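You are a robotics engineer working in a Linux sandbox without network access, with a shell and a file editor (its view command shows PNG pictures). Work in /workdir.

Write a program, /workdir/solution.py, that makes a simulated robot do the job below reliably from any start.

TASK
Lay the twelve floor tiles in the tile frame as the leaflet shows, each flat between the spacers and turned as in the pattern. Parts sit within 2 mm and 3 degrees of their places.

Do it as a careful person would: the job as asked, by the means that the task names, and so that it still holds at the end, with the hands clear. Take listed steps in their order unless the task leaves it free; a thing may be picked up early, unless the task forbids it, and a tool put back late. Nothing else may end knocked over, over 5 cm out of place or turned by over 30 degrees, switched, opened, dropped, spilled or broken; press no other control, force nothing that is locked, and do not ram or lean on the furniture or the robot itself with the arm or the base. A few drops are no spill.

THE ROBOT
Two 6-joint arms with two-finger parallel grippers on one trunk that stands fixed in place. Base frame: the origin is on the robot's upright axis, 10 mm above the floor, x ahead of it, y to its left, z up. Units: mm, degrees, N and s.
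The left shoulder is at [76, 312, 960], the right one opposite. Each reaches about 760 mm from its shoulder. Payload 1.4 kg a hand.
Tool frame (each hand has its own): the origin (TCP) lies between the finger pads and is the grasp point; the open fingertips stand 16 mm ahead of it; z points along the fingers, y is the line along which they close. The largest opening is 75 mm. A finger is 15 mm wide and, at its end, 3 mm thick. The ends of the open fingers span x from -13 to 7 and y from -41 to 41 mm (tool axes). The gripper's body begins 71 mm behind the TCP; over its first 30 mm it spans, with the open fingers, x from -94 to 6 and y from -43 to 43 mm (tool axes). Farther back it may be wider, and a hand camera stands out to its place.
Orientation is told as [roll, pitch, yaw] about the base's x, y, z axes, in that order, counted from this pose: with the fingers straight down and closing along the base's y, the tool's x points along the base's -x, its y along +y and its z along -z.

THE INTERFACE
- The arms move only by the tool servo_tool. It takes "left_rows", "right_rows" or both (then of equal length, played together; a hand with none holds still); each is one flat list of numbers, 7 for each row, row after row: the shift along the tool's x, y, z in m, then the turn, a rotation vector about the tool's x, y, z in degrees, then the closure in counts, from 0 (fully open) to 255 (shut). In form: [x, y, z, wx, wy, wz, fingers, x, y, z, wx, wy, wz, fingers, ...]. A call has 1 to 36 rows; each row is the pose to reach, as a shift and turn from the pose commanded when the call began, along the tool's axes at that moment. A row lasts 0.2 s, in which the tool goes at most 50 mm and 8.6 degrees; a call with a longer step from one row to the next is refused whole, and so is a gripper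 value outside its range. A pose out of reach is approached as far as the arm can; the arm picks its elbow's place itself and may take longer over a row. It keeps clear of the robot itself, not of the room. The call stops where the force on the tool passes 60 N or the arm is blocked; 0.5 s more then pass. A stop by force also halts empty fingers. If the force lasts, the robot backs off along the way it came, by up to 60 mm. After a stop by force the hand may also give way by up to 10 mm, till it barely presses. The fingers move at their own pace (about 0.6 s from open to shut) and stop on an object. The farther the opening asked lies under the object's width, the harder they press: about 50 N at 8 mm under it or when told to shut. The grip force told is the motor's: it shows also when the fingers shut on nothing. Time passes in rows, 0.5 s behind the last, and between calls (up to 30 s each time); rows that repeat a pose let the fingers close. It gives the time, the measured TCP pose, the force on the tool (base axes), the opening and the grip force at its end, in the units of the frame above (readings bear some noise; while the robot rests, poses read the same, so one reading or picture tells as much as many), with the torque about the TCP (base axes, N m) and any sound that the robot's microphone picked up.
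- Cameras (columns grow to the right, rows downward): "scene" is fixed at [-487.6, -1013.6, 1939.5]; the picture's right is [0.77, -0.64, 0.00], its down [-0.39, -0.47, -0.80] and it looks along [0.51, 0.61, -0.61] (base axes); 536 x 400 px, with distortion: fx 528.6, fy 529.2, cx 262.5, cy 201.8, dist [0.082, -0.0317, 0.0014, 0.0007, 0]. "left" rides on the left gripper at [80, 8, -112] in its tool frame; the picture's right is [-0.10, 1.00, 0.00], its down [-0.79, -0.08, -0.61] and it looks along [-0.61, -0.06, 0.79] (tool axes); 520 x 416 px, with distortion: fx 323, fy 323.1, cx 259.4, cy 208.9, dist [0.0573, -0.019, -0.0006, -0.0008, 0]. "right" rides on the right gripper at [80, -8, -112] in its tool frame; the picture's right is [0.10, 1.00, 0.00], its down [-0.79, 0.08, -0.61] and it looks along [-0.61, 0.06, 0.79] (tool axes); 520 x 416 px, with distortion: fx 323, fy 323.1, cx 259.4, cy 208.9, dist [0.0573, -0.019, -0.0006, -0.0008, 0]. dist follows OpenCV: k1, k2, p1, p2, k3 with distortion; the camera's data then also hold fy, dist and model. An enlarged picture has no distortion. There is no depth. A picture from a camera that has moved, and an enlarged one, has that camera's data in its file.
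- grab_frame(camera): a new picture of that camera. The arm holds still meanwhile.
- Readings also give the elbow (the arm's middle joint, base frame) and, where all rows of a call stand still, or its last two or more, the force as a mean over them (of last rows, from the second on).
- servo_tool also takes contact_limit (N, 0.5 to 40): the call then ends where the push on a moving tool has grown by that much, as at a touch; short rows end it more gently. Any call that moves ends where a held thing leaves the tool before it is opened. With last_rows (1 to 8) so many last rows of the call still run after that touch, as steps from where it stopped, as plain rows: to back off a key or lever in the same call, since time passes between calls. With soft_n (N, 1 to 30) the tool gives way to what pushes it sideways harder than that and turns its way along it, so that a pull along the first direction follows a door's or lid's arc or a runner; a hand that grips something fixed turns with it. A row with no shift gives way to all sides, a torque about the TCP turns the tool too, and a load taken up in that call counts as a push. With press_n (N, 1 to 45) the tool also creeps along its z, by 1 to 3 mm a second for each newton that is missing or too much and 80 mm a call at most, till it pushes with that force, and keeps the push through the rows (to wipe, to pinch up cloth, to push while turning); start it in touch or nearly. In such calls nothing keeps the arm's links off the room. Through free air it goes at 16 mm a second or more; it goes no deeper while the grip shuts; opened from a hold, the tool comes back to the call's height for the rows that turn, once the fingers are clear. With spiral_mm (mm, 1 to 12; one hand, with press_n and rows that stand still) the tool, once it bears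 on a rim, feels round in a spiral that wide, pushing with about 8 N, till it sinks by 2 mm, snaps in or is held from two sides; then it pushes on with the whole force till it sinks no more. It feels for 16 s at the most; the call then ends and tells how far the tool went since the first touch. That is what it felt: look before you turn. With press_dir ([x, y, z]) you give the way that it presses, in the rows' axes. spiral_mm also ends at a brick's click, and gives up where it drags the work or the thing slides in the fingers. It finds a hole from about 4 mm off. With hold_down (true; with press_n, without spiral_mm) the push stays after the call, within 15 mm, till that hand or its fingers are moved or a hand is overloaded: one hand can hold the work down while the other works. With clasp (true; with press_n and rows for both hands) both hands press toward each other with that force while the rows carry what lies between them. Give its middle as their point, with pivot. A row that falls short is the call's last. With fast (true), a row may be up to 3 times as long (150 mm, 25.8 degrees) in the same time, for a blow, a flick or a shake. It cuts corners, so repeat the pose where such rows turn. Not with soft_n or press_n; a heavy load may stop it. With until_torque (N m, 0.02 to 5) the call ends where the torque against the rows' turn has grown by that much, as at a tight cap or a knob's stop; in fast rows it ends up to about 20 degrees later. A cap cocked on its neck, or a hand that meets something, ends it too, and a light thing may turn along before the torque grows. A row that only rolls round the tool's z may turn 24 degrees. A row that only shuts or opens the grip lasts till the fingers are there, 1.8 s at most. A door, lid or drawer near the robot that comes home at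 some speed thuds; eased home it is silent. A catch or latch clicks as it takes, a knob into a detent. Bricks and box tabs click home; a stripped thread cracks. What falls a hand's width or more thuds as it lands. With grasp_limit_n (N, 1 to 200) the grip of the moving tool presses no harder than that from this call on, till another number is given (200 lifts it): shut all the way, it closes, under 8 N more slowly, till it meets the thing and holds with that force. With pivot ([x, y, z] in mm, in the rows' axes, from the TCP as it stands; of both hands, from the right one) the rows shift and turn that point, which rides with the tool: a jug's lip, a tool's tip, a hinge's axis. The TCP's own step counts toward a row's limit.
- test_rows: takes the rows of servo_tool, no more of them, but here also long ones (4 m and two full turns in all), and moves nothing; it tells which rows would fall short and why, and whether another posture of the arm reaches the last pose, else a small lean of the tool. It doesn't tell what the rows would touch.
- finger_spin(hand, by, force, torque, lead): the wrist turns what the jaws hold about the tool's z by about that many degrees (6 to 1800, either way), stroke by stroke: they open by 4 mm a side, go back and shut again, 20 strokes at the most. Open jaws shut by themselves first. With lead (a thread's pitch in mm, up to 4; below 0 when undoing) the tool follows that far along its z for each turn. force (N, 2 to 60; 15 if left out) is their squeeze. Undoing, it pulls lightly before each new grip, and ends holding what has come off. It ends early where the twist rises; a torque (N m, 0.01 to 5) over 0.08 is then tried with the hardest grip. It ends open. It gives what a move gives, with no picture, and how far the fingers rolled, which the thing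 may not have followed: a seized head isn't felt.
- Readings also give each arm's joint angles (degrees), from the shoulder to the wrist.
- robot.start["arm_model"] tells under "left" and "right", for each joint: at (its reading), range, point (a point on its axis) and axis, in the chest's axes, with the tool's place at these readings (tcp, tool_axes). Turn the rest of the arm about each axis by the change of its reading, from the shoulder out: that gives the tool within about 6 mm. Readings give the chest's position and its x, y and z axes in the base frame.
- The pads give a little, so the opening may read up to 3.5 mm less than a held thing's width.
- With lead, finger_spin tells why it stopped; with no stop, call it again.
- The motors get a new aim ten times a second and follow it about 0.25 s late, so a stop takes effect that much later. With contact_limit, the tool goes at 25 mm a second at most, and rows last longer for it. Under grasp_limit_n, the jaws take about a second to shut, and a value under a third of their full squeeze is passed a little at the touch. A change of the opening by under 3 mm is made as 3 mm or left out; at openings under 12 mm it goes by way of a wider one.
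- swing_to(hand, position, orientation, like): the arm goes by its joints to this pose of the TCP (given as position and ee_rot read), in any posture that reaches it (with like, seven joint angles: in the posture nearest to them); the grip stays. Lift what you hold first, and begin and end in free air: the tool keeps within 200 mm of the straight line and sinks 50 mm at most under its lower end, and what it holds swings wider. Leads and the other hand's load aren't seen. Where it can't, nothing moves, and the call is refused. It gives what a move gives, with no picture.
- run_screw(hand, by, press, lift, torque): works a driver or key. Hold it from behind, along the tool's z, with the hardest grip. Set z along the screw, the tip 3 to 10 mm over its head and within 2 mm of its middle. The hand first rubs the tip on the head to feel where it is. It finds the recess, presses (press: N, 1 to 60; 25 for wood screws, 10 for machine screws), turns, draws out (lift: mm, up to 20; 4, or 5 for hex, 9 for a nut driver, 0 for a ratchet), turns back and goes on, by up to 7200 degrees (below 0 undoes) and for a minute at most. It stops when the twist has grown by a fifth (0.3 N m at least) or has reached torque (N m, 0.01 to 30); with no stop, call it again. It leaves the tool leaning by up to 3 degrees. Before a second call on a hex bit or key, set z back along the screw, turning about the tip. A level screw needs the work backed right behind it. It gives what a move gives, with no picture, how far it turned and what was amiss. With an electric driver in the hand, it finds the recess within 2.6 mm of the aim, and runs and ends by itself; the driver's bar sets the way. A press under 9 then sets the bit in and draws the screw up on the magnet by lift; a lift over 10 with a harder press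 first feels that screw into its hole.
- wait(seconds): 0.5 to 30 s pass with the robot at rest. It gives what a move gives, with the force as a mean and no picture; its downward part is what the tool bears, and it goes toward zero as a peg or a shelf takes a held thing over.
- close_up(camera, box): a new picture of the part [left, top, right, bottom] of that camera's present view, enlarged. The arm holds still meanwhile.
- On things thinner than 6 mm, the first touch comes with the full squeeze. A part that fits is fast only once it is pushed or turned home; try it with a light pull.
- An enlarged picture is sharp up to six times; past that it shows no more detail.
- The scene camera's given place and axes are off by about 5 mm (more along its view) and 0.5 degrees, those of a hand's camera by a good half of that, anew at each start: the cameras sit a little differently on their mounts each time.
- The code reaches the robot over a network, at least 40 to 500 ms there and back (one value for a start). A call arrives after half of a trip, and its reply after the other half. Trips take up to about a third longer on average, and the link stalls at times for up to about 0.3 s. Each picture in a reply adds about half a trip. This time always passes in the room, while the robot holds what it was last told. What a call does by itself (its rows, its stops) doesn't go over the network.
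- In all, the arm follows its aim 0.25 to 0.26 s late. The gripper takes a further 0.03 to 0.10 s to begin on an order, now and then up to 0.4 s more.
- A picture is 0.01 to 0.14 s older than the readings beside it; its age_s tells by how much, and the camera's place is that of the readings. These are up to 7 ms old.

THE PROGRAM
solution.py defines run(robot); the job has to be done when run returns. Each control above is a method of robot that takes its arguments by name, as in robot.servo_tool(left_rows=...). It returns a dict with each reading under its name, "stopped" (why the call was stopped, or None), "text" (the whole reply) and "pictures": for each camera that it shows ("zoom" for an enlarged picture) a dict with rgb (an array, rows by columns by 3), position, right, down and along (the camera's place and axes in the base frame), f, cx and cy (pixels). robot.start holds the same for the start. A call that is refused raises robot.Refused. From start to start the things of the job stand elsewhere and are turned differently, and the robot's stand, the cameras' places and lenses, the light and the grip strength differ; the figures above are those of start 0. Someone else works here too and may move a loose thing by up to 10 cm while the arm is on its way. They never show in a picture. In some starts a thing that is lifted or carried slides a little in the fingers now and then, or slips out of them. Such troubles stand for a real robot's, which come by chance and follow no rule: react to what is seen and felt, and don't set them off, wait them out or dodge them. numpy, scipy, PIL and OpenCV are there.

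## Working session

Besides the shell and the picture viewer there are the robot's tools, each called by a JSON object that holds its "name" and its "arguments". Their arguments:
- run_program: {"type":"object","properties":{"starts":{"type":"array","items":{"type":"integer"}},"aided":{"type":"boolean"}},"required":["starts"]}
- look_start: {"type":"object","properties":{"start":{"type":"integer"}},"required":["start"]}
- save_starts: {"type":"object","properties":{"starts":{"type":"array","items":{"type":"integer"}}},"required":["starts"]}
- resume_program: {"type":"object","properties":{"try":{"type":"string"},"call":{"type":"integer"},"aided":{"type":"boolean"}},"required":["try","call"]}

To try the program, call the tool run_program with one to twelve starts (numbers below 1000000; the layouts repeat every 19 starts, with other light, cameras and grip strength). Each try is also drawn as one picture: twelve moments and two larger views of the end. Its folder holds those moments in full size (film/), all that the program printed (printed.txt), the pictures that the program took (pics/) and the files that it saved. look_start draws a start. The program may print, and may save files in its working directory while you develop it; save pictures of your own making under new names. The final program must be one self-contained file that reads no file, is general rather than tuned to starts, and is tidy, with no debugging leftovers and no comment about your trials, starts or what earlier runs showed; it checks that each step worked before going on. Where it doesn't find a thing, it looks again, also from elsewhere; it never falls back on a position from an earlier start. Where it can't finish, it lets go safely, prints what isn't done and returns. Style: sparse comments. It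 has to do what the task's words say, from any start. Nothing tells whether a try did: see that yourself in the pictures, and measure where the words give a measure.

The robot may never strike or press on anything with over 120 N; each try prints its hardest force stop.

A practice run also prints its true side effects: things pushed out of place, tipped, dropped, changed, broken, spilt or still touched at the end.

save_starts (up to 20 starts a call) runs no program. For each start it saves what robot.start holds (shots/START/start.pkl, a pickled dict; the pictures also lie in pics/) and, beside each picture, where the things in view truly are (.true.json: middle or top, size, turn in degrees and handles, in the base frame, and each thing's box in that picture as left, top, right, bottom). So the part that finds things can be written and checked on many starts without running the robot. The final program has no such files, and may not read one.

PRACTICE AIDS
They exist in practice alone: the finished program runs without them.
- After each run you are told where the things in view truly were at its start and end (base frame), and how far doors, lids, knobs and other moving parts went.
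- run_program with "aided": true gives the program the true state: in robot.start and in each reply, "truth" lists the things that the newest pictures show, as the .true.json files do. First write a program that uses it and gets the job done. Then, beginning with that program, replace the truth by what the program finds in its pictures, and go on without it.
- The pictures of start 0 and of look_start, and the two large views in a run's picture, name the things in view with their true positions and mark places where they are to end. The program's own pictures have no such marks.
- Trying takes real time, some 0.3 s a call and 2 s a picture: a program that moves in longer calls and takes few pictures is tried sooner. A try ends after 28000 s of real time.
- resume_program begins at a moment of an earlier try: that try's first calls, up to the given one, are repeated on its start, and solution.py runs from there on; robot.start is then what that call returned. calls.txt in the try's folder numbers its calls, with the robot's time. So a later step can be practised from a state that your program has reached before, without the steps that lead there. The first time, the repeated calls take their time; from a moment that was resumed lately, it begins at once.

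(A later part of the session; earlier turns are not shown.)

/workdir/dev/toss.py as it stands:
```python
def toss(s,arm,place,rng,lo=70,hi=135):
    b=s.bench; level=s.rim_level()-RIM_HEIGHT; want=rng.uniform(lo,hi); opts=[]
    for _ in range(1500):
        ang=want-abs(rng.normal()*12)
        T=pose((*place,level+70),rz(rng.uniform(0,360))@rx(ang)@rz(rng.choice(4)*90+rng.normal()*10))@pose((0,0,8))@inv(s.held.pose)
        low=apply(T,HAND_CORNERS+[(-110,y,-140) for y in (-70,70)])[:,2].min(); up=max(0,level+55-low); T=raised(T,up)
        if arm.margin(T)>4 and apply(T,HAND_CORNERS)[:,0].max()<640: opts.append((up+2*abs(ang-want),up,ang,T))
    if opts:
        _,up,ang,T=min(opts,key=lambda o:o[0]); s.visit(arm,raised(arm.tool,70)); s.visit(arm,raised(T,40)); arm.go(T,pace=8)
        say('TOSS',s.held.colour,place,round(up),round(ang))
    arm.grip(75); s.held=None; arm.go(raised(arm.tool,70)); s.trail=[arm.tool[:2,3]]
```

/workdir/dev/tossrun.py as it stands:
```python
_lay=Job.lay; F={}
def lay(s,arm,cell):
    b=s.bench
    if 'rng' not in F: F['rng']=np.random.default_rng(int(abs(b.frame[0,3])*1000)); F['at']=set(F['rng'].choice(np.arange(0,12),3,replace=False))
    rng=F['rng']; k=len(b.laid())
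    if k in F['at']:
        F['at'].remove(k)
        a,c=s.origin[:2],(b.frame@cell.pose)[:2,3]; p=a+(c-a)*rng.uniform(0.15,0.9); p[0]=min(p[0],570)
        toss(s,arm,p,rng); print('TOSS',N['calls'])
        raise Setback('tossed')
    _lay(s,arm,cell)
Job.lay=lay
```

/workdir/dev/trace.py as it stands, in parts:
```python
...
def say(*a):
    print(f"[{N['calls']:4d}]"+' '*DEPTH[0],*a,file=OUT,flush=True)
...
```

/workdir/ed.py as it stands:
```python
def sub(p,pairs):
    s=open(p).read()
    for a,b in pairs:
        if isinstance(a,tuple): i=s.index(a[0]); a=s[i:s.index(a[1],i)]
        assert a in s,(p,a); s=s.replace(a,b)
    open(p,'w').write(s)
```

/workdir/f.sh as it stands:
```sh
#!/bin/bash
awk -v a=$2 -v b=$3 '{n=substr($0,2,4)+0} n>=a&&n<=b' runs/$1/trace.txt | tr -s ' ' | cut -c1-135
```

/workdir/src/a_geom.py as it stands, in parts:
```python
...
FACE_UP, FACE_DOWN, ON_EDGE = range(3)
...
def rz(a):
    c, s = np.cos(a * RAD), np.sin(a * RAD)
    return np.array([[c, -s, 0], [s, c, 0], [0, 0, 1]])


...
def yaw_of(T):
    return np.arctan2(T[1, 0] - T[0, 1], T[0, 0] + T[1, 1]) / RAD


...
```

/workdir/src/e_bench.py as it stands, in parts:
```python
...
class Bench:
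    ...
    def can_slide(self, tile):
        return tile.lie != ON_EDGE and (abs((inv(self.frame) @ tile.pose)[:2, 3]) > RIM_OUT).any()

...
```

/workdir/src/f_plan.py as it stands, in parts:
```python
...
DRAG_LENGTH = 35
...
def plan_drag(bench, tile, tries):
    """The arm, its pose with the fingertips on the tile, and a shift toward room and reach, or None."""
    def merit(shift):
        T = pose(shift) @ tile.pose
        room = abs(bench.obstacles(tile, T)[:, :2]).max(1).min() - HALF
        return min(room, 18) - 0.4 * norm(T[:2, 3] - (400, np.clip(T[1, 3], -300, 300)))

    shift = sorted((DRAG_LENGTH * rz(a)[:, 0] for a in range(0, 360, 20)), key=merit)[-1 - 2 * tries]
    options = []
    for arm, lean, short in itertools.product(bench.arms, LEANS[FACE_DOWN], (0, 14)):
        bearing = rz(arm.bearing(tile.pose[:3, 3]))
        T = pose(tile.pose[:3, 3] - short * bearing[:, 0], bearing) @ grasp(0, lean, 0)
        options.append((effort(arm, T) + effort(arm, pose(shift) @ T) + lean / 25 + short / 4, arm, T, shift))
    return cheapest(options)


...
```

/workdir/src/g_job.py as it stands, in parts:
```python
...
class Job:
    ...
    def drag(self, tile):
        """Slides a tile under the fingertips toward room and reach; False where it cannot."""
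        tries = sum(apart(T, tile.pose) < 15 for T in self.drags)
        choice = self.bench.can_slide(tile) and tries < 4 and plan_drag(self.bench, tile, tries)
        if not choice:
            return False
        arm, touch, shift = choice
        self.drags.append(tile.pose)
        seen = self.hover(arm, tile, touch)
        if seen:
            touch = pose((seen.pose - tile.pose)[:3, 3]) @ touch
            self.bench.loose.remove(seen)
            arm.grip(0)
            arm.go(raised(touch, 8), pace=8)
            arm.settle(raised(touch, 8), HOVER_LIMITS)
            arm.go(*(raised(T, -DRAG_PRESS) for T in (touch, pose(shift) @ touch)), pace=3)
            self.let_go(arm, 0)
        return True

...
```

{"name": "run_program", "arguments": {"starts": [0,1,2,3,4,5,6,7,8,9]}}

```text
start 0: the program ran to its end; ended at 1937 s after 1051 calls; force stops 0; side effects: none; picture: runs/034_start0/film.png
truly, at the start (base frame, mm): tile frame middle [469.0, 175.0, 741.0], turned -96.0 degrees; red corner tile middle [530.0, -110.0, 750.0], turned -1.0 degrees; blue border tile middle [430.0, 487.0, 750.0], turned -89.0 degrees; blue border tile middle [531.0, -191.0, 750.0], turned -177.0 degrees; red corner tile middle [428.0, 569.0, 750.0], turned 0.0 degrees; blue border tile middle [432.0, 405.0, 750.0], turned -88.0 degrees; yellow centre tile middle [532.0, -273.0, 750.0], turned -1.0 degrees; yellow centre tile middle [512.0, 489.0, 750.0], turned 1.0 degrees; blue border tile middle [448.0, -110.0, 750.0], turned 93.0 degrees; red corner tile middle [464.0, -277.0, 750.0], turned 168.0 degrees; blue border tile middle [510.0, 571.0, 750.0], turned -178.0 degrees; blue border tile middle [449.0, -192.0, 750.0], turned -1.0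 degrees; red corner tile middle [514.0, 407.0, 750.0], turned 1.0 degrees; first tile board middle [471.0, 488.0, 736.0], turned -89.0 degrees; second tile board middle [490.0, -192.0, 736.0], turned -89.0 degrees
truly, at the end (base frame, mm): tile frame middle [469.0, 175.0, 741.0], turned -96.0 degrees; red corner tile middle [423.0, 260.0, 753.0], turned -6.0 degrees; blue border tile middle [413.0, 154.0, 753.0], turned 84.0 degrees; blue border tile middle [462.0, 96.0, 753.0], turned 174.0 degrees; red corner tile middle [530.0, 249.0, 753.0], turned -96.0 degrees; blue border tile middle [524.0, 196.0, 753.0], turned -95.0 degrees; yellow centre tile middle [467.0, 149.0, 753.0], turned 84.0 degrees; yellow centre tile middle [472.0, 201.0, 753.0], turned -96.0 degrees; blue border tile middle [477.0, 255.0, 753.0], turned -6.0 degrees; red corner tile middle [407.0, 101.0, 753.0], turned 84.0 degrees; blue border tile middle [520.0, 144.0, 753.0], turned -96.0 degrees; blue border tile middle [418.0, 206.0, 753.0], turned 84.0 degrees; red corner tile middle [515.0, 90.0, 753.0], turned 174.0 degrees; first tile board middle [471.0, 488.0, 736.0], turned -89.0 degrees; second tile board middle [490.0, -192.0, 736.0], turned -89.0 degrees
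TOSS 148
Setback: tossed.
Setback: right arm: stopped in row 8 (right hand): the held thing left the tool; the commanded pose is now the measured one.
TOSS 461
Setback: tossed.
Setback: left arm: stopped in row 7 (left hand): the held thing left the tool; the commanded pose is now the measured one.
TOSS 949
Setback: tossed.
All twelve tiles are laid.

start 1: the program ran to its end; ended at 1487 s after 844 calls; force stops 0; side effects: none; picture: runs/034_start1/film.png
truly, at the start (base frame, mm): tile frame middle [489.0, 54.0, 756.0], turned 172.0 degrees; red corner tile middle [578.0, -144.0, 766.0], turned -89.0 degrees; blue border tile middle [427.0, 400.0, 766.0], turned 104.0 degrees; blue border tile middle [575.0, -245.0, 766.0], turned -178.0 degrees; red corner tile middle [409.0, 486.0, 766.0], turned 2.0 degrees; blue border tile middle [419.0, 322.0, 766.0], turned -86.0 degrees; yellow centre tile middle [587.0, -331.0, 766.0], turned -125.0 degrees; yellow centre tile middle [496.0, 409.0, 766.0], turned 3.0 degrees; blue border tile middle [493.0, -162.0, 766.0], turned 92.0 degrees; red corner tile middle [492.0, -326.0, 766.0], turned -91.0 degrees; blue border tile middle [488.0, 508.0, 766.0], turned -61.0 degrees; blue border tile middle [493.0, -244.0, 766.0], turned -2.0 degrees; red corner tile middle [501.0, 327.0, 766.0], turned 3.0 degrees; first tile board middle [455.0, 406.0, 752.0], turned -87.0 degrees; second tile board middle [534.0, -244.0, 752.0], turned -90.0 degrees
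truly, at the end (base frame, mm): tile frame middle [489.0, 54.0, 756.0], turned 172.0 degrees; red corner tile middle [403.0, 12.0, 769.0], turned 82.0 degrees; blue border tile middle [470.0, 110.0, 769.0], turned -8.0 degrees; blue border tile middle [508.0, -2.0, 769.0], turned 172.0 degrees; red corner tile middle [576.0, 97.0, 769.0], turned -98.0 degrees; blue border tile middle [523.0, 104.0, 769.0], turned -8.0 degrees; yellow centre tile middle [517.0, 52.0, 769.0], turned 172.0 degrees; yellow centre tile middle [463.0, 59.0, 769.0], turned -8.0 degrees; blue border tile middle [410.0, 64.0, 769.0], turned 82.0 degrees; red corner tile middle [561.0, -9.0, 769.0], turned 172.0 degrees; blue border tile middle [569.0, 45.0, 769.0], turned -98.0 degrees; blue border tile middle [457.0, 5.0, 769.0], turned 172.0 degrees; red corner tile middle [417.0, 118.0, 769.0], turned -8.0 degrees; first tile board middle [455.0, 406.0, 752.0], turned -87.0 degrees; second tile board middle [534.0, -244.0, 752.0], turned -90.0 degrees
TOSS 344
Setback: tossed.
TOSS 642
Setback: tossed.
TOSS 742
Setback: tossed.
All twelve tiles are laid.

start 2: the program ran to its end; ended at 2432 s after 1172 calls; force stops 0; side effects: none; picture: runs/034_start2/film.png
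truly, at the start (base frame, mm): tile frame middle [505.0, 116.0, 753.0], turned -88.0 degrees; red corner tile middle [481.0, -178.0, 763.0], turned -9.0 degrees; blue border tile middle [459.0, 436.0, 763.0], turned -98.0 degrees; blue border tile middle [471.0, -260.0, 763.0], turned 175.0 degrees; red corner tile middle [471.0, 518.0, 763.0], turned -9.0 degrees; blue border tile middle [462.0, 338.0, 763.0], turned -6.0 degrees; yellow centre tile middle [482.0, -334.0, 763.0], turned 157.0 degrees; yellow centre tile middle [540.0, 424.0, 763.0], turned -8.0 degrees; blue border tile middle [399.0, -169.0, 763.0], turned 85.0 degrees; red corner tile middle [381.0, -332.0, 763.0], turned -98.0 degrees; blue border tile middle [552.0, 506.0, 763.0], turned 173.0 degrees; blue border tile middle [390.0, -251.0, 763.0], turned -9.0 degrees; red corner tile middle [528.0, 343.0, 763.0], turned -8.0 degrees; second tile board middle [431.0, -255.0, 749.0], turned -97.0 degrees; first tile board middle [500.0, 430.0, 749.0], turned -98.0 degrees
truly, at the end (base frame, mm): tile frame middle [505.0, 116.0, 753.0], turned -88.0 degrees; red corner tile middle [449.0, 194.0, 766.0], turned 2.0 degrees; blue border tile middle [558.0, 143.0, 766.0], turned -88.0 degrees; blue border tile middle [453.0, 87.0, 766.0], turned 92.0 degrees; red corner tile middle [556.0, 198.0, 766.0], turned -88.0 degrees; blue border tile middle [559.0, 91.0, 766.0], turned -88.0 degrees; yellow centre tile middle [505.0, 142.0, 766.0], turned -88.0 degrees; yellow centre tile middle [506.0, 90.0, 766.0], turned 92.0 degrees; blue border tile middle [502.0, 196.0, 766.0], turned 1.0 degrees; red corner tile middle [561.0, 38.0, 766.0], turned -178.0 degrees; blue border tile middle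 [508.0, 36.0, 766.0], turned -178.0 degrees; blue border tile middle [451.0, 140.0, 766.0], turned 92.0 degrees; red corner tile middle [454.0, 34.0, 766.0], turned 92.0 degrees; first tile board middle [500.0, 430.0, 749.0], turned -98.0 degrees; second tile board middle [431.0, -255.0, 749.0], turned -97.0 degrees
TOSS 172
Setback: tossed.
TOSS 381
Setback: tossed.
TOSS 1072
Setback: tossed.
All twelve tiles are laid.

start 3: the program ran to its end; ended at 2505 s after 1240 calls; force stops 0; side effects: none; picture: runs/034_start3/film.png
truly, at the start (base frame, mm): tile frame middle [530.0, 36.0, 758.0], turned -77.0 degrees; red corner tile middle [534.0, -228.0, 768.0], turned -6.0 degrees; blue border tile middle [464.0, 356.0, 768.0], turned -90.0 degrees; blue border tile middle [527.0, -310.0, 768.0], turned 178.0 degrees; red corner tile middle [463.0, 438.0, 768.0], turned -1.0 degrees; blue border tile middle [465.0, 274.0, 768.0], turned -89.0 degrees; yellow centre tile middle [521.0, -392.0, 768.0], turned -6.0 degrees; yellow centre tile middle [546.0, 357.0, 768.0], turned 0.0 degrees; blue border tile middle [452.0, -222.0, 768.0], turned 88.0 degrees; red corner tile middle [439.0, -385.0, 768.0], turned -95.0 degrees; blue border tile middle [545.0, 439.0, 768.0], turned -179.0 degrees; blue border tile middle [446.0, -303.0, 768.0], turned -6.0 degrees; red corner tile middle [547.0, 275.0, 768.0], turned 0.0 degrees; first tile board middle [505.0, 357.0, 754.0], turned -90.0 degrees; second tile board middle [486.0, -307.0, 754.0], turned -94.0 degrees; green plug middle [508.0, 725.0, 766.0], turned 41.0 degrees
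truly, at the end (base frame, mm): tile frame middle [530.0, 36.0, 758.0], turned -77.0 degrees; red corner tile middle [496.0, -54.0, 771.0], turned 103.0 degrees; blue border tile middle [673.0, 116.0, 772.0], turned 93.0 degrees; blue border tile middle [484.0, -2.0, 771.0], turned 103.0 degrees; red corner tile middle [460.0, 101.0, 771.0], turned 13.0 degrees; blue border tile middle [577.0, 73.0, 771.0], turned -77.0 degrees; yellow centre tile middle [524.0, 62.0, 771.0], turned -77.0 degrees; yellow centre tile middle [537.0, 10.0, 771.0], turned 103.0 degrees; blue border tile middle [549.0, -42.0, 771.0], turned -167.0 degrees; red corner tile middle [600.0, -30.0, 771.0], turned -167.0 degrees; blue border tile middle [512.0, 113.0, 771.0], turned 13.0 degrees; blue border tile middle [589.0, 23.0, 771.0], turned -77.0 degrees; red corner tile middle [565.0, 126.0, 771.0], turned -77.0 degrees; second tile board middle [486.0, -307.0, 754.0], turned -94.0 degrees; first tile board middle [505.0, 357.0, 754.0], turned -90.0 degrees; green plug middle [508.0, 725.0, 766.0], turned 41.0 degrees
TOSS 128
Setback: tossed.
TOSS 293
Setback: tossed.
TOSS 656
Setback: tossed.
Not laid, or not seen to be seated: blue tile in row 3, column 3

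start 4: the program ran to its end; ended at 2088 s after 1066 calls; force stops 0; side effects: none; picture: runs/034_start4/film.png
truly, at the start (base frame, mm): tile frame middle [463.0, 204.0, 751.0], turned 171.0 degrees; red corner tile middle [501.0, -78.0, 761.0], turned -3.0 degrees; blue border tile middle [379.0, 523.0, 761.0], turned -90.0 degrees; blue border tile middle [490.0, -157.0, 761.0], turned -64.0 degrees; red corner tile middle [379.0, 605.0, 761.0], turned -1.0 degrees; blue border tile middle [374.0, 406.0, 761.0], turned -94.0 degrees; yellow centre tile middle [499.0, -242.0, 761.0], turned -3.0 degrees; yellow centre tile middle [456.0, 532.0, 761.0], turned -67.0 degrees; blue border tile middle [419.0, -77.0, 761.0], turned 91.0 degrees; red corner tile middle [412.0, -264.0, 761.0], turned 85.0 degrees; blue border tile middle [461.0, 604.0, 761.0], turned -179.0 degrees; blue border tile middle [418.0, -159.0, 761.0], turned -3.0 degrees; red corner tile middle [478.0, 429.0, 761.0], turned 149.0 degrees; first tile board middle [420.0, 523.0, 747.0], turned -90.0 degrees; second tile board middle [459.0, -160.0, 747.0], turned -91.0 degrees
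truly, at the end (base frame, mm): tile frame middle [463.0, 204.0, 751.0], turned 171.0 degrees; red corner tile middle [376.0, 163.0, 764.0], turned 81.0 degrees; blue border tile middle [446.0, 261.0, 764.0], turned -9.0 degrees; blue border tile middle [430.0, 156.0, 764.0], turned 171.0 degrees; red corner tile middle [393.0, 269.0, 764.0], turned -10.0 degrees; blue border tile middle [499.0, 252.0, 764.0], turned -9.0 degrees; yellow centre tile middle [438.0, 207.0, 764.0], turned -9.0 degrees; yellow centre tile middle [489.0, 200.0, 764.0], turned 171.0 degrees; blue border tile middle [543.0, 191.0, 764.0], turned -99.0 degrees; red corner tile middle [534.0, 139.0, 764.0], turned 171.0 degrees; blue border tile middle [384.0, 217.0, 764.0], turned 81.0 degrees; blue border tile middle [482.0, 147.0, 764.0], turned 171.0 degrees; red corner tile middle [550.0, 243.0, 764.0], turned -99.0 degrees; first tile board middle [420.0, 523.0, 747.0], turned -90.0 degrees; second tile board middle [459.0, -159.0, 747.0], turned -91.0 degrees
TOSS 544
Setback: tossed.
TOSS 708
Setback: tossed.
Setback: the fingers do not get round the tile.
TOSS 900
Setback: tossed.
All twelve tiles are laid.

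start 5: the program ran to its end; ended at 1557 s after 846 calls; force stops 0; side effects: none; picture: runs/034_start5/film.png
truly, at the start (base frame, mm): tile frame middle [487.0, 77.0, 742.0], turned -62.0 degrees; red corner tile middle [480.0, -168.0, 752.0], turned 0.0 degrees; blue border tile middle [413.0, 428.0, 752.0], turned 48.0 degrees; blue border tile middle [482.0, -250.0, 752.0], turned -176.0 degrees; red corner tile middle [430.0, 516.0, 752.0], turned -5.0 degrees; blue border tile middle [412.0, 329.0, 752.0], turned -22.0 degrees; yellow centre tile middle [484.0, -332.0, 752.0], turned 0.0 degrees; yellow centre tile middle [506.0, 429.0, 752.0], turned -4.0 degrees; blue border tile middle [382.0, -174.0, 752.0], turned -4.0 degrees; red corner tile middle [402.0, -334.0, 752.0], turned -89.0 degrees; blue border tile middle [494.0, 529.0, 752.0], turned -3.0 degrees; blue border tile middle [400.0, -252.0, 752.0], turned 0.0 degrees; red corner tile middle [501.0, 347.0, 752.0], turned -4.0 degrees; first tile board middle [465.0, 431.0, 738.0], turned -94.0 degrees; second tile board middle [441.0, -251.0, 738.0], turned -88.0 degrees
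truly, at the end (base frame, mm): tile frame middle [487.0, 77.0, 742.0], turned -62.0 degrees; red corner tile middle [402.0, 123.0, 755.0], turned 28.0 degrees; blue border tile middle [451.0, 148.0, 755.0], turned 28.0 degrees; blue border tile middle [525.0, 6.0, 755.0], turned -152.0 degrees; red corner tile middle [498.0, 172.0, 755.0], turned -62.0 degrees; blue border tile middle [522.0, 126.0, 755.0], turned -62.0 degrees; yellow centre tile middle [475.0, 101.0, 755.0], turned -62.0 degrees; yellow centre tile middle [500.0, 54.0, 755.0], turned 118.0 degrees; blue border tile middle [453.0, 28.0, 755.0], turned 118.0 degrees; red corner tile middle [477.0, -19.0, 755.0], turned 118.0 degrees; blue border tile middle [546.0, 78.0, 755.0], turned -62.0 degrees; blue border tile middle [427.0, 75.0, 755.0], turned 118.0 degrees; red corner tile middle [571.0, 31.0, 755.0], turned -152.0 degrees; first tile board middle [465.0, 431.0, 738.0], turned -94.0 degrees; second tile board middle [441.0, -251.0, 738.0], turned -88.0 degrees
TOSS 373
Setback: tossed.
TOSS 625
Setback: tossed.
TOSS 705
Setback: tossed.
All twelve tiles are laid.

start 6: the program ran to its end; ended at 3138 s after 1407 calls; force stops 0; side effects: none; picture: runs/034_start6/film.png
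truly, at the start (base frame, mm): tile frame middle [559.0, 44.0, 751.0], turned 91.0 degrees; red corner tile middle [579.0, -300.0, 760.0], turned 156.0 degrees; blue border tile middle [534.0, 342.0, 760.0], turned 161.0 degrees; blue border tile middle [545.0, -378.0, 760.0], turned 167.0 degrees; red corner tile middle [521.0, 425.0, 760.0], turned 25.0 degrees; blue border tile middle [511.0, 243.0, 760.0], turned -94.0 degrees; yellow centre tile middle [523.0, -457.0, 760.0], turned -17.0 degrees; yellow centre tile middle [600.0, 318.0, 760.0], turned -5.0 degrees; blue border tile middle [488.0, -277.0, 760.0], turned 77.0 degrees; red corner tile middle [444.0, -435.0, 760.0], turned -106.0 degrees; blue border tile middle [607.0, 399.0, 760.0], turned 176.0 degrees; blue border tile middle [466.0, -356.0, 760.0], turned -17.0 degrees; red corner tile middle [593.0, 236.0, 760.0], turned -5.0 degrees; second tile board middle [505.0, -367.0, 746.0], turned -105.0 degrees; first tile board middle [559.0, 321.0, 746.0], turned -95.0 degrees
truly, at the end (base frame, mm): tile frame middle [559.0, 44.0, 751.0], turned 91.0 degrees; red corner tile middle [614.0, -35.0, 763.0], turned -179.0 degrees; blue border tile middle [558.0, 124.0, 763.0], turned 1.0 degrees; blue border tile middle [505.0, 68.0, 763.0], turned 91.0 degrees; red corner tile middle [611.0, 125.0, 763.0], turned -89.0 degrees; blue border tile middle [612.0, 19.0, 763.0], turned -89.0 degrees; yellow centre tile middle [560.0, 16.0, 763.0], turned 91.0 degrees; yellow centre tile middle [559.0, 71.0, 763.0], turned -89.0 degrees; blue border tile middle [612.0, 71.0, 763.0], turned -89.0 degrees; red corner tile middle [507.0, -38.0, 763.0], turned 91.0 degrees; blue border tile middle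 [562.0, -37.0, 763.0], turned -179.0 degrees; blue border tile middle [506.0, 16.0, 763.0], turned 91.0 degrees; red corner tile middle [504.0, 123.0, 763.0], turned 1.0 degrees; second tile board middle [505.0, -367.0, 746.0], turned -105.0 degrees; first tile board middle [559.0, 321.0, 746.0], turned -95.0 degrees
TOSS 392
Setback: tossed.
Setback: left arm: stopped in row 7 (left hand): the held thing left the tool; the commanded pose is now the measured one.
TOSS 541
Setback: tossed.
TOSS 834
Setback: tossed.
Setback: the fingers do not get round the tile.
Setback: the fingers do not get round the tile.
Setback: the fingers do not get round the tile.
All twelve tiles are laid.

start 7: the program ran to its end; ended at 2394 s after 1129 calls; force stops 0; side effects: none; picture: runs/034_start7/film.png
truly, at the start (base frame, mm): tile frame middle [500.0, 33.0, 751.0], turned 41.0 degrees; red corner tile middle [570.0, -254.0, 760.0], turned -35.0 degrees; blue border tile middle [447.0, 398.0, 760.0], turned -91.0 degrees; blue border tile middle [526.0, -323.0, 760.0], turned 149.0 degrees; red corner tile middle [449.0, 480.0, 760.0], turned -2.0 degrees; blue border tile middle [445.0, 316.0, 760.0], turned -90.0 degrees; yellow centre tile middle [481.0, -392.0, 760.0], turned -35.0 degrees; yellow centre tile middle [529.0, 396.0, 760.0], turned -1.0 degrees; blue border tile middle [501.0, -209.0, 760.0], turned 59.0 degrees; red corner tile middle [416.0, -365.0, 760.0], turned -29.0 degrees; blue border tile middle [531.0, 478.0, 760.0], turned 180.0 degrees; blue border tile middle [457.0, -278.0, 760.0], turned -35.0 degrees; red corner tile middle [539.0, 319.0, 760.0], turned -29.0 degrees; first tile board middle [488.0, 397.0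, 746.0], turned -91.0 degrees; second tile board middle [491.0, -301.0, 746.0], turned -123.0 degrees
truly, at the end (base frame, mm): tile frame middle [500.0, 33.0, 751.0], turned 41.0 degrees; red corner tile middle [405.0, 19.0, 763.0], turned 41.0 degrees; blue border tile middle [560.0, 86.0, 763.0], turned -49.0 degrees; blue border tile middle [555.0, 11.0, 763.0], turned -138.0 degrees; red corner tile middle [524.0, 126.0, 763.0], turned -48.0 degrees; blue border tile middle [516.0, -25.0, 763.0], turned -139.0 degrees; yellow centre tile middle [480.0, 15.0, 763.0], turned 41.0 degrees; yellow centre tile middle [520.0, 50.0, 763.0], turned -139.0 degrees; blue border tile middle [445.0, 56.0, 763.0], turned 41.0 degrees; red corner tile middle [476.0, -60.0, 763.0], turned 131.0 degrees; blue border tile middle [440.0, -19.0, 763.0], turned 131.0 degrees; blue border tile middle [484.0, 90.0, 763.0], turned 41.0 degrees; red corner tile middle [594.0, 46.0, 763.0], turned -139.0 degrees; first tile board middle [488.0, 397.0, 746.0], turned -91.0 degrees; second tile board middle [491.0, -301.0, 746.0], turned -123.0 degrees; green plug middle [457.0, 774.0, 759.0], turned -151.0 degrees
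TOSS 228
Setback: tossed.
Setback: right arm: stopped in row 16 (right hand): the held thing left the tool; the commanded pose is now the measured one.
TOSS 607
Setback: tossed.
TOSS 786
Setback: tossed.
Setback: left arm: stopped in row 10 (left hand): the held thing left the tool; the commanded pose is now the measured one.
All twelve tiles are laid.

start 8: the program ran to its end; ended at 1870 s after 897 calls; force stops 0; side effects: none; picture: runs/034_start8/film.png
truly, at the start (base frame, mm): tile frame middle [519.0, 44.0, 747.0], turned -95.0 degrees; red corner tile middle [522.0, -182.0, 756.0], turned 3.0 degrees; blue border tile middle [446.0, 398.0, 756.0], turned -89.0 degrees; blue border tile middle [529.0, -264.0, 756.0], turned -173.0 degrees; red corner tile middle [445.0, 480.0, 756.0], turned 0.0 degrees; blue border tile middle [447.0, 316.0, 756.0], turned -88.0 degrees; yellow centre tile middle [535.0, -345.0, 756.0], turned 3.0 degrees; yellow centre tile middle [528.0, 413.0, 756.0], turned 91.0 degrees; blue border tile middle [441.0, -188.0, 756.0], turned 97.0 degrees; red corner tile middle [454.0, -352.0, 756.0], turned -86.0 degrees; blue border tile middle [527.0, 481.0, 756.0], turned -178.0 degrees; blue border tile middle [447.0, -270.0, 756.0], turned 3.0 degrees; red corner tile middle [529.0, 317.0, 756.0], turned 1.0 degrees; first tile board middle [487.0, 399.0, 742.0], turned -89.0 degrees; second tile board middle [488.0, -267.0, 742.0], turned -85.0 degrees
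truly, at the end (base frame, mm): tile frame middle [519.0, 44.0, 747.0], turned -95.0 degrees; red corner tile middle [458.0, -31.0, 759.0], turned 85.0 degrees; blue border tile middle [575.0, 66.0, 759.0], turned -95.0 degrees; blue border tile middle [463.0, 22.0, 759.0], turned 85.0 degrees; red corner tile middle [473.0, 128.0, 759.0], turned -5.0 degrees; blue border tile middle [468.0, 76.0, 759.0], turned 85.0 degrees; yellow centre tile middle [517.0, 18.0, 759.0], turned 85.0 degrees; yellow centre tile middle [522.0, 71.0, 759.0], turned -95.0 degrees; blue border tile middle [512.0, -36.0, 759.0], turned 175.0 degrees; red corner tile middle [565.0, -41.0, 759.0], turned 175.0 degrees; blue border tile middle [525.0, 123.0, 759.0], turned -5.0 degrees; blue border tile middle [569.0, 13.0, 759.0], turned -95.0 degrees; red corner tile middle [580.0, 119.0, 759.0], turned -95.0 degrees; first tile board middle [487.0, 399.0, 742.0], turned -89.0 degrees; second tile board middle [488.0, -267.0, 742.0], turned -85.0 degrees
TOSS 509
Setback: tossed.
TOSS 619
Setback: tossed.
TOSS 702
Setback: tossed.
All twelve tiles are laid.

start 9: the program ran to its end; ended at 1556 s after 862 calls; force stops 0; side effects: none; picture: runs/034_start9/film.png
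truly, at the start (base frame, mm): tile frame middle [486.0, 54.0, 754.0], turned -94.0 degrees; red corner tile middle [483.0, -166.0, 763.0], turned -8.0 degrees; blue border tile middle [458.0, 402.0, 763.0], turned -96.0 degrees; blue border tile middle [474.0, -248.0, 763.0], turned 176.0 degrees; red corner tile middle [466.0, 484.0, 763.0], turned -7.0 degrees; blue border tile middle [449.0, 320.0, 763.0], turned -95.0 degrees; yellow centre tile middle [465.0, -329.0, 763.0], turned -8.0 degrees; yellow centre tile middle [539.0, 394.0, 763.0], turned -6.0 degrees; blue border tile middle [402.0, -157.0, 763.0], turned 86.0 degrees; red corner tile middle [384.0, -320.0, 763.0], turned -97.0 degrees; blue border tile middle [558.0, 467.0, 763.0], turned -56.0 degrees; blue border tile middle [393.0, -239.0, 763.0], turned -8.0 degrees; red corner tile middle [530.0, 325.0, 763.0], turned -7.0 degrees; second tile board middle [433.0, -243.0, 749.0], turned -96.0 degrees; first tile board middle [498.0, 398.0, 749.0], turned -96.0 degrees
truly, at the end (base frame, mm): tile frame middle [486.0, 54.0, 754.0], turned -94.0 degrees; red corner tile middle [427.0, -22.0, 766.0], turned 86.0 degrees; blue border tile middle [542.0, 77.0, 766.0], turned -94.0 degrees; blue border tile middle [481.0, -26.0, 766.0], turned 175.0 degrees; red corner tile middle [439.0, 137.0, 766.0], turned -4.0 degrees; blue border tile middle [538.0, 24.0, 766.0], turned -94.0 degrees; yellow centre tile middle [484.0, 28.0, 766.0], turned 86.0 degrees; yellow centre tile middle [489.0, 80.0, 766.0], turned -94.0 degrees; blue border tile middle [431.0, 31.0, 766.0], turned 86.0 degrees; red corner tile middle [534.0, -30.0, 766.0], turned 176.0 degrees; blue border tile middle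 [493.0, 134.0, 766.0], turned -4.0 degrees; blue border tile middle [435.0, 85.0, 766.0], turned 86.0 degrees; red corner tile middle [546.0, 129.0, 766.0], turned -94.0 degrees; first tile board middle [498.0, 397.0, 749.0], turned -96.0 degrees; second tile board middle [433.0, -243.0, 749.0], turned -96.0 degrees
TOSS 153
Setback: tossed.
TOSS 424
Setback: tossed.
TOSS 578
Setback: tossed.
All twelve tiles are laid.
```

```bash
cd /workdir; for s in 0 1 2 3 4 5 6 7 8 9; do echo "== $s"; grep -E "TOSS|identify|plan_roll|plan_drag|!!|Traceback|hover None" runs/034_start$s/trace.txt | grep -v tossed | tr -s ' ' | cut -c1-100 | awk '{k=$0; sub(/^\[ *[0-9]+\]/,"",k); if(k!=p)print; p=k}' | head -24; done
```

```text
== 0
[ 146] TOSS blue [481.21 324.43] 29 82
[ 391] !! right arm: stopped in row 8 (right hand): the held thing left the tool; the commanded pose
[ 459] TOSS yellow [435.37 112.20] 26 81
[ 601] !! left arm: stopped in row 7 (left hand): the held thing left the tool; the commanded pose i
[ 759] -> plan_drag (L, <[671.34 126.93 780.68] y-15.8 t138.0>, [-35.00 0.00 0.00])
[ 766] -> hover None
[ 792] -> identify blue1<[487.07 343.71 750.22] y-89.5 t17.4> 0.94
[ 792] -> plan_roll ((L, 0, 42), <[269.98 74.90 756.29] y60.0 t85.0>)
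[ 832] -> identify blue2<[270.39 66.67 778.90] y-120.8 t0.7> 0.79
[ 836] -> plan_roll ((R, 2, 20), <[354.03 -21.38 764.42] y120.0 t55.0>)
[ 947] TOSS red [354.42 -66.89] 28 81
== 1
[ 640] TOSS blue [ 484.78 -198.82] 2 70
[ 740] TOSS red [370.45 7.99] 35 85
== 2
[ 170] TOSS blue [528.44 175.45] 8 77
[ 185] -> identify blue2<[535.25 181.01 808.77] y95.0 t12.0> 0.74
[ 185] -> plan_roll ((L, 0, -30), <[349.51 21.94 766.20] y-120.0 t70.0>)
[1070] TOSS red [408.77 132.10] 18 77
[1085] -> identify red<[438.98 124.23 790.23] y-41.5 t0.5> 0.84
== 3
[ 126] TOSS red [ 480.55 -282.37] 14 91
[ 142] -> identify red2<[ 486.97 -274.57 807.16] y-114.5 t0.9> 0.83
[ 142] -> plan_roll ((R, 0, -30), <[349.51 -17.94 771.58] y120.0 t70.0>)
[ 291] TOSS blue [548.99 133.50] 50 101
[ 654] TOSS yellow [ 522.87 -175.42] 8 83
[ 669] -> identify yellow1<[ 535.70 -146.30 762.85] y32.0 t1.1> 0.92
[ 669] -> plan_roll ((L, 3, 42), <[259.64 -34.36 773.11] y135.0 t85.0>)
[ 720] -> identify yellow2<[250.19 -35.13 800.59] y-135.3 t0.6> 0.89
[ 728] -> plan_roll ((R, 2, -20), <[350.00 8.00 797.37] y120.0 t0.0>)
[ 772] -> identify yellow2<[352.99 8.39 797.87] y119.7 t0.9> 0.90
[ 776] -> plan_roll ((R, 0, -30), <[277.51 -59.94 772.64] y120.0 t70.0>)
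[1237] -> identify blue2<[673.64 97.74 795.51] y-87.5 t1.1> 0.88
[1237] -> plan_roll None
== 4
[ 542] TOSS blue [413.78 374.35] 19 77
[ 706] TOSS blue [432.80 -91.68] 0 78
[ 724] -> identify blue2<[426.44 -86.79 800.11] y-161.7 t0.4> 0.89
[ 724] -> plan_roll ((L, 0, -30), <[349.51 33.94 768.04] y-120.0 t70.0>)
[ 748] !! the fingers do not get round the tile
[ 752] -> plan_roll ((R, 2, 30), <[349.51 -5.94 768.04] y120.0 t70.0>)
[ 898] TOSS blue [379.05 95.02] 9 74
== 5
[ 146] -> hover None
[ 371] TOSS yellow [ 472.41 -246.85] 3 82
[ 386] -> identify yellow2<[ 474.10 -246.38 791.83] y-82.6 t0.9> 0.91
[ 386] -> plan_roll ((R, 0, -30), <[349.51 -17.94 755.12] y120.0 t70.0>)
[ 623] TOSS blue [410.98 -56.53] 27 81
[ 703] TOSS red [429.47 -0.63] 33 87
== 6
[ 303] -> hover None
[ 390] TOSS red [570.00 209.79] 0 75
[ 419] !! left arm: stopped in row 7 (left hand): the held thing left the tool; the commanded pose i
[ 539] TOSS blue [ 550.57 -167.06] 2 81
[ 554] -> identify blue1<[ 541.59 -186.78 752.47] y29.6 t0.5> 0.84
[ 554] -> plan_roll ((R, 3, 42), <[341.98 -4.90 765.03] y30.0 t85.0>)
[ 596] -> identify blue2<[340.34 -5.12 788.49] y119.7 t0.9> 0.77
[ 599] -> plan_roll ((R, 0, -30), <[ 391.96 -116.24 762.75] y105.0 t70.0>)
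[ 832] TOSS yellow [556.50 104.13] 0 79
[ 847] -> identify yellow2<[547.12 109.17 803.65] y92.1 t0.5> 0.77
[ 847] -> plan_roll ((L, 0, -30), <[343.51 21.94 762.75] y-120.0 t70.0>)
[ 882] !! the fingers do not get round the tile
[ 886] -> plan_roll ((L, 2, 30), <[343.51 21.94 762.75] y-120.0 t70.0>)
[1031] !! the fingers do not get round the tile
== 7
[ 226] TOSS blue [480.12 144.72] 7 83
[ 241] -> identify blue1<[468.34 214.85 753.00] y177.7 t0.8> 0.90
[ 241] -> plan_roll ((L, 2, 38), <[311.98 -27.10 766.27] y-120.0 t85.0>)
[ 284] -> hover None
[ 354] !! right arm: stopped in row 16 (right hand): the held thing left the tool; the commanded pos
[ 605] TOSS blue [ 471.80 -127.26] 17 76
[ 784] TOSS blue [474.11 -30.38] 46 88
[ 844] -> identify blue1<[486.91 -5.46 790.07] y146.4 t1.6> 0.67
[ 844] -> plan_roll ((R, 3, 42), <[ 370.06 -113.70 766.36] y15.0 t85.0>)
[ 892] -> identify blue2<[ 372.61 -101.98 789.67] y105.1 t0.5> 0.81
[ 899] -> plan_roll ((R, 0, -30), <[295.51 -17.94 766.33] y120.0 t70.0>)
[ 950] !! left arm: stopped in row 10 (left hand): the held thing left the tool; the commanded pose 
== 8
[ 191] -> hover None
[ 507] TOSS blue [503.19 -55.84] 4 70
[ 617] TOSS blue [488.24 258.86] 15 76
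[ 700] TOSS blue [489.50 -91.14] 60 89
== 9
[ 151] TOSS blue [514.89 176.17] 11 73
[ 422] TOSS yellow [ 475.00 -197.52] 0 75
[ 576] TOSS red [449.49 364.15] 41 89
[ 592] -> identify red2<[452.40 369.75 804.23] y136.1 t0.6> 0.89
[ 592] -> plan_roll ((L, 0, -30), <[294.28 -83.72 769.17] y-135.0 t70.0>)
```

```bash
cd /workdir; python3 - <<'E'
from ed import sub
sub('src/f_plan.py',[('''key=merit)[-1 - 2 * tries]
''','''key=merit)[-1 - 2 * tries]
    if tile.lie == ON_EDGE:
        shift = -DRAG_LENGTH * rz(yaw_of(tile.pose))[:, 0]
'''),
('''"""The arm, its pose with the fingertips on the tile, and a shift toward room and reach, or None."""''','''"""The arm, its pose with the fingertips on the tile, and the shift to make from there, or None."""''')])
sub('src/g_job.py',[('''        """Slides a tile under the fingertips toward room and reach; False where it cannot."""''','''        """Slides a tile toward room and reach, or tips one on edge onto its back; False where it cannot."""'''),
('''        choice = self.bench.can_slide(tile) and tries < 4 and plan_drag(self.bench, tile, tries)''',
'''        movable = tile.lie == ON_EDGE or self.bench.can_slide(tile)
        choice = movable and tries < 4 and plan_drag(self.bench, tile, tries)''')])
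E
cat > dev/topple.py <<'E'
_plan_roll=plan_roll
def plan_roll(b,t,spot,f):
    if t.lie==ON_EDGE and 'top' not in F: F['top']=1; say('FORCED topple'); return None
    return _plan_roll(b,t,spot,f)
E
./f.sh 034_start6 1005 1110 | grep -v -e sight_cell -e sink| head -50; ./f.sh 034_start7 255 300 | grep -v settle; python3 build.py abcdefg dev/trace.py dev/toss.py dev/tossrun.py dev/topple.py
```

```text
[1008] -> sight_tiles 1 found, 5 loose
[1008] -> hover blue<[382.75 -93.26 754.93] y18.4 t0.6> 0.92
[1011] -> settle calls=1 0.90
[1012] -> settle calls=0 0.78
[1017] -> settle calls=3 1.07
[1029] -> settle calls=10 1.13
[1031] !! the fingers do not get round the tile
[1035] fill cell31
[1035] -> plan (blue<[523.74 344.74 766.37] y71.1 t0.3> 0.98, (L, 2, 0), None)
[1035] pick blue<[523.74 344.74 766.37] y71.1 t0.3> 0.98 (L, 2, 0) 4.50
[1039] -> sight_tiles 1 found, 5 loose
[1039] -> hover blue<[519.52 348.32 765.71] y71.6 t0.3> 0.98
[1041] -> settle calls=0 0.85
[1042] -> settle calls=0 0.55
[1045] -> settle calls=1 0.41
[1049] -> pick True w=48.6 f=50.1 calls=14
[1055] learn left False [-3.71 -3.07 0.21 0.27 -0.02 -0.02]
[1059] -> settle calls=3 0.47
[1072] -> settle calls=10 1.26
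[1078] -> insert True calls=18
[1087] -> seated cell31 [ 0.86 1.02 0.00 -0.01 0.00 -0.09]
[1087] fill cell02
[1087] -> plan (red<[ 435.52 -435.23 768.10] y164.1 t1.4> 0.94, (R, 3, 0), None)
[1087] pick red<[ 435.52 -435.23 768.10] y164.1 t1.4> 0.94 (R, 3, 0) 4.50
[1094] -> sight_tiles 2 found, 4 loose
[1094] -> hover red<[ 435.77 -435.34 767.28] y164.6 t1.0> 0.98
[1096] -> settle calls=0 0.78
[1101] -> settle calls=4 1.05
[1105] -> pick True w=48.6 f=49.8 calls=18
[ 273] -> sight_tiles 2 found, 11 loose
[ 273] fill cell10
[ 280] -> plan (blue<[498.26 98.90 770.84] y40.0 t13.6> 0.79, (L, 0, 16), <[ 368.00 -106.00 756.56] y15.0 t0.0>)
[ 280] pick blue<[498.26 98.90 770.84] y40.0 t13.6> 0.79 (L, 0, 16) 8.00
[ 284] -> sight_tiles 0 found, 10 loose
[ 284] -> hover None
[ 284] -> pick False w=74.9 f=0.1 calls=4
[ 284] fill cell10
[ 284] -> plan (blue<[319.74 -12.49 757.47] y136.0 t0.4> 0.98, (R, 3, 16), None)
[ 284] pick blue<[319.74 -12.49 757.47] y136.0 t0.4> 0.98 (R, 3, 16) 8.00
[ 291] -> sight_tiles 1 found, 10 loose
[ 291] -> hover blue<[320.31 -10.89 756.83] y135.9 t0.0> 0.99
[ 300] -> pick True w=48.3 f=55.7 calls=16
['src/a_geom.py', 'src/b_arm.py', 'src/c_shapes.py', 'src/d_vision.py', 'src/e_bench.py', 'src/f_plan.py', 'src/g_job.py', 'dev/trace.py', 'dev/toss.py', 'dev/tossrun.py', 'dev/topple.py'] 1693 lines
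```

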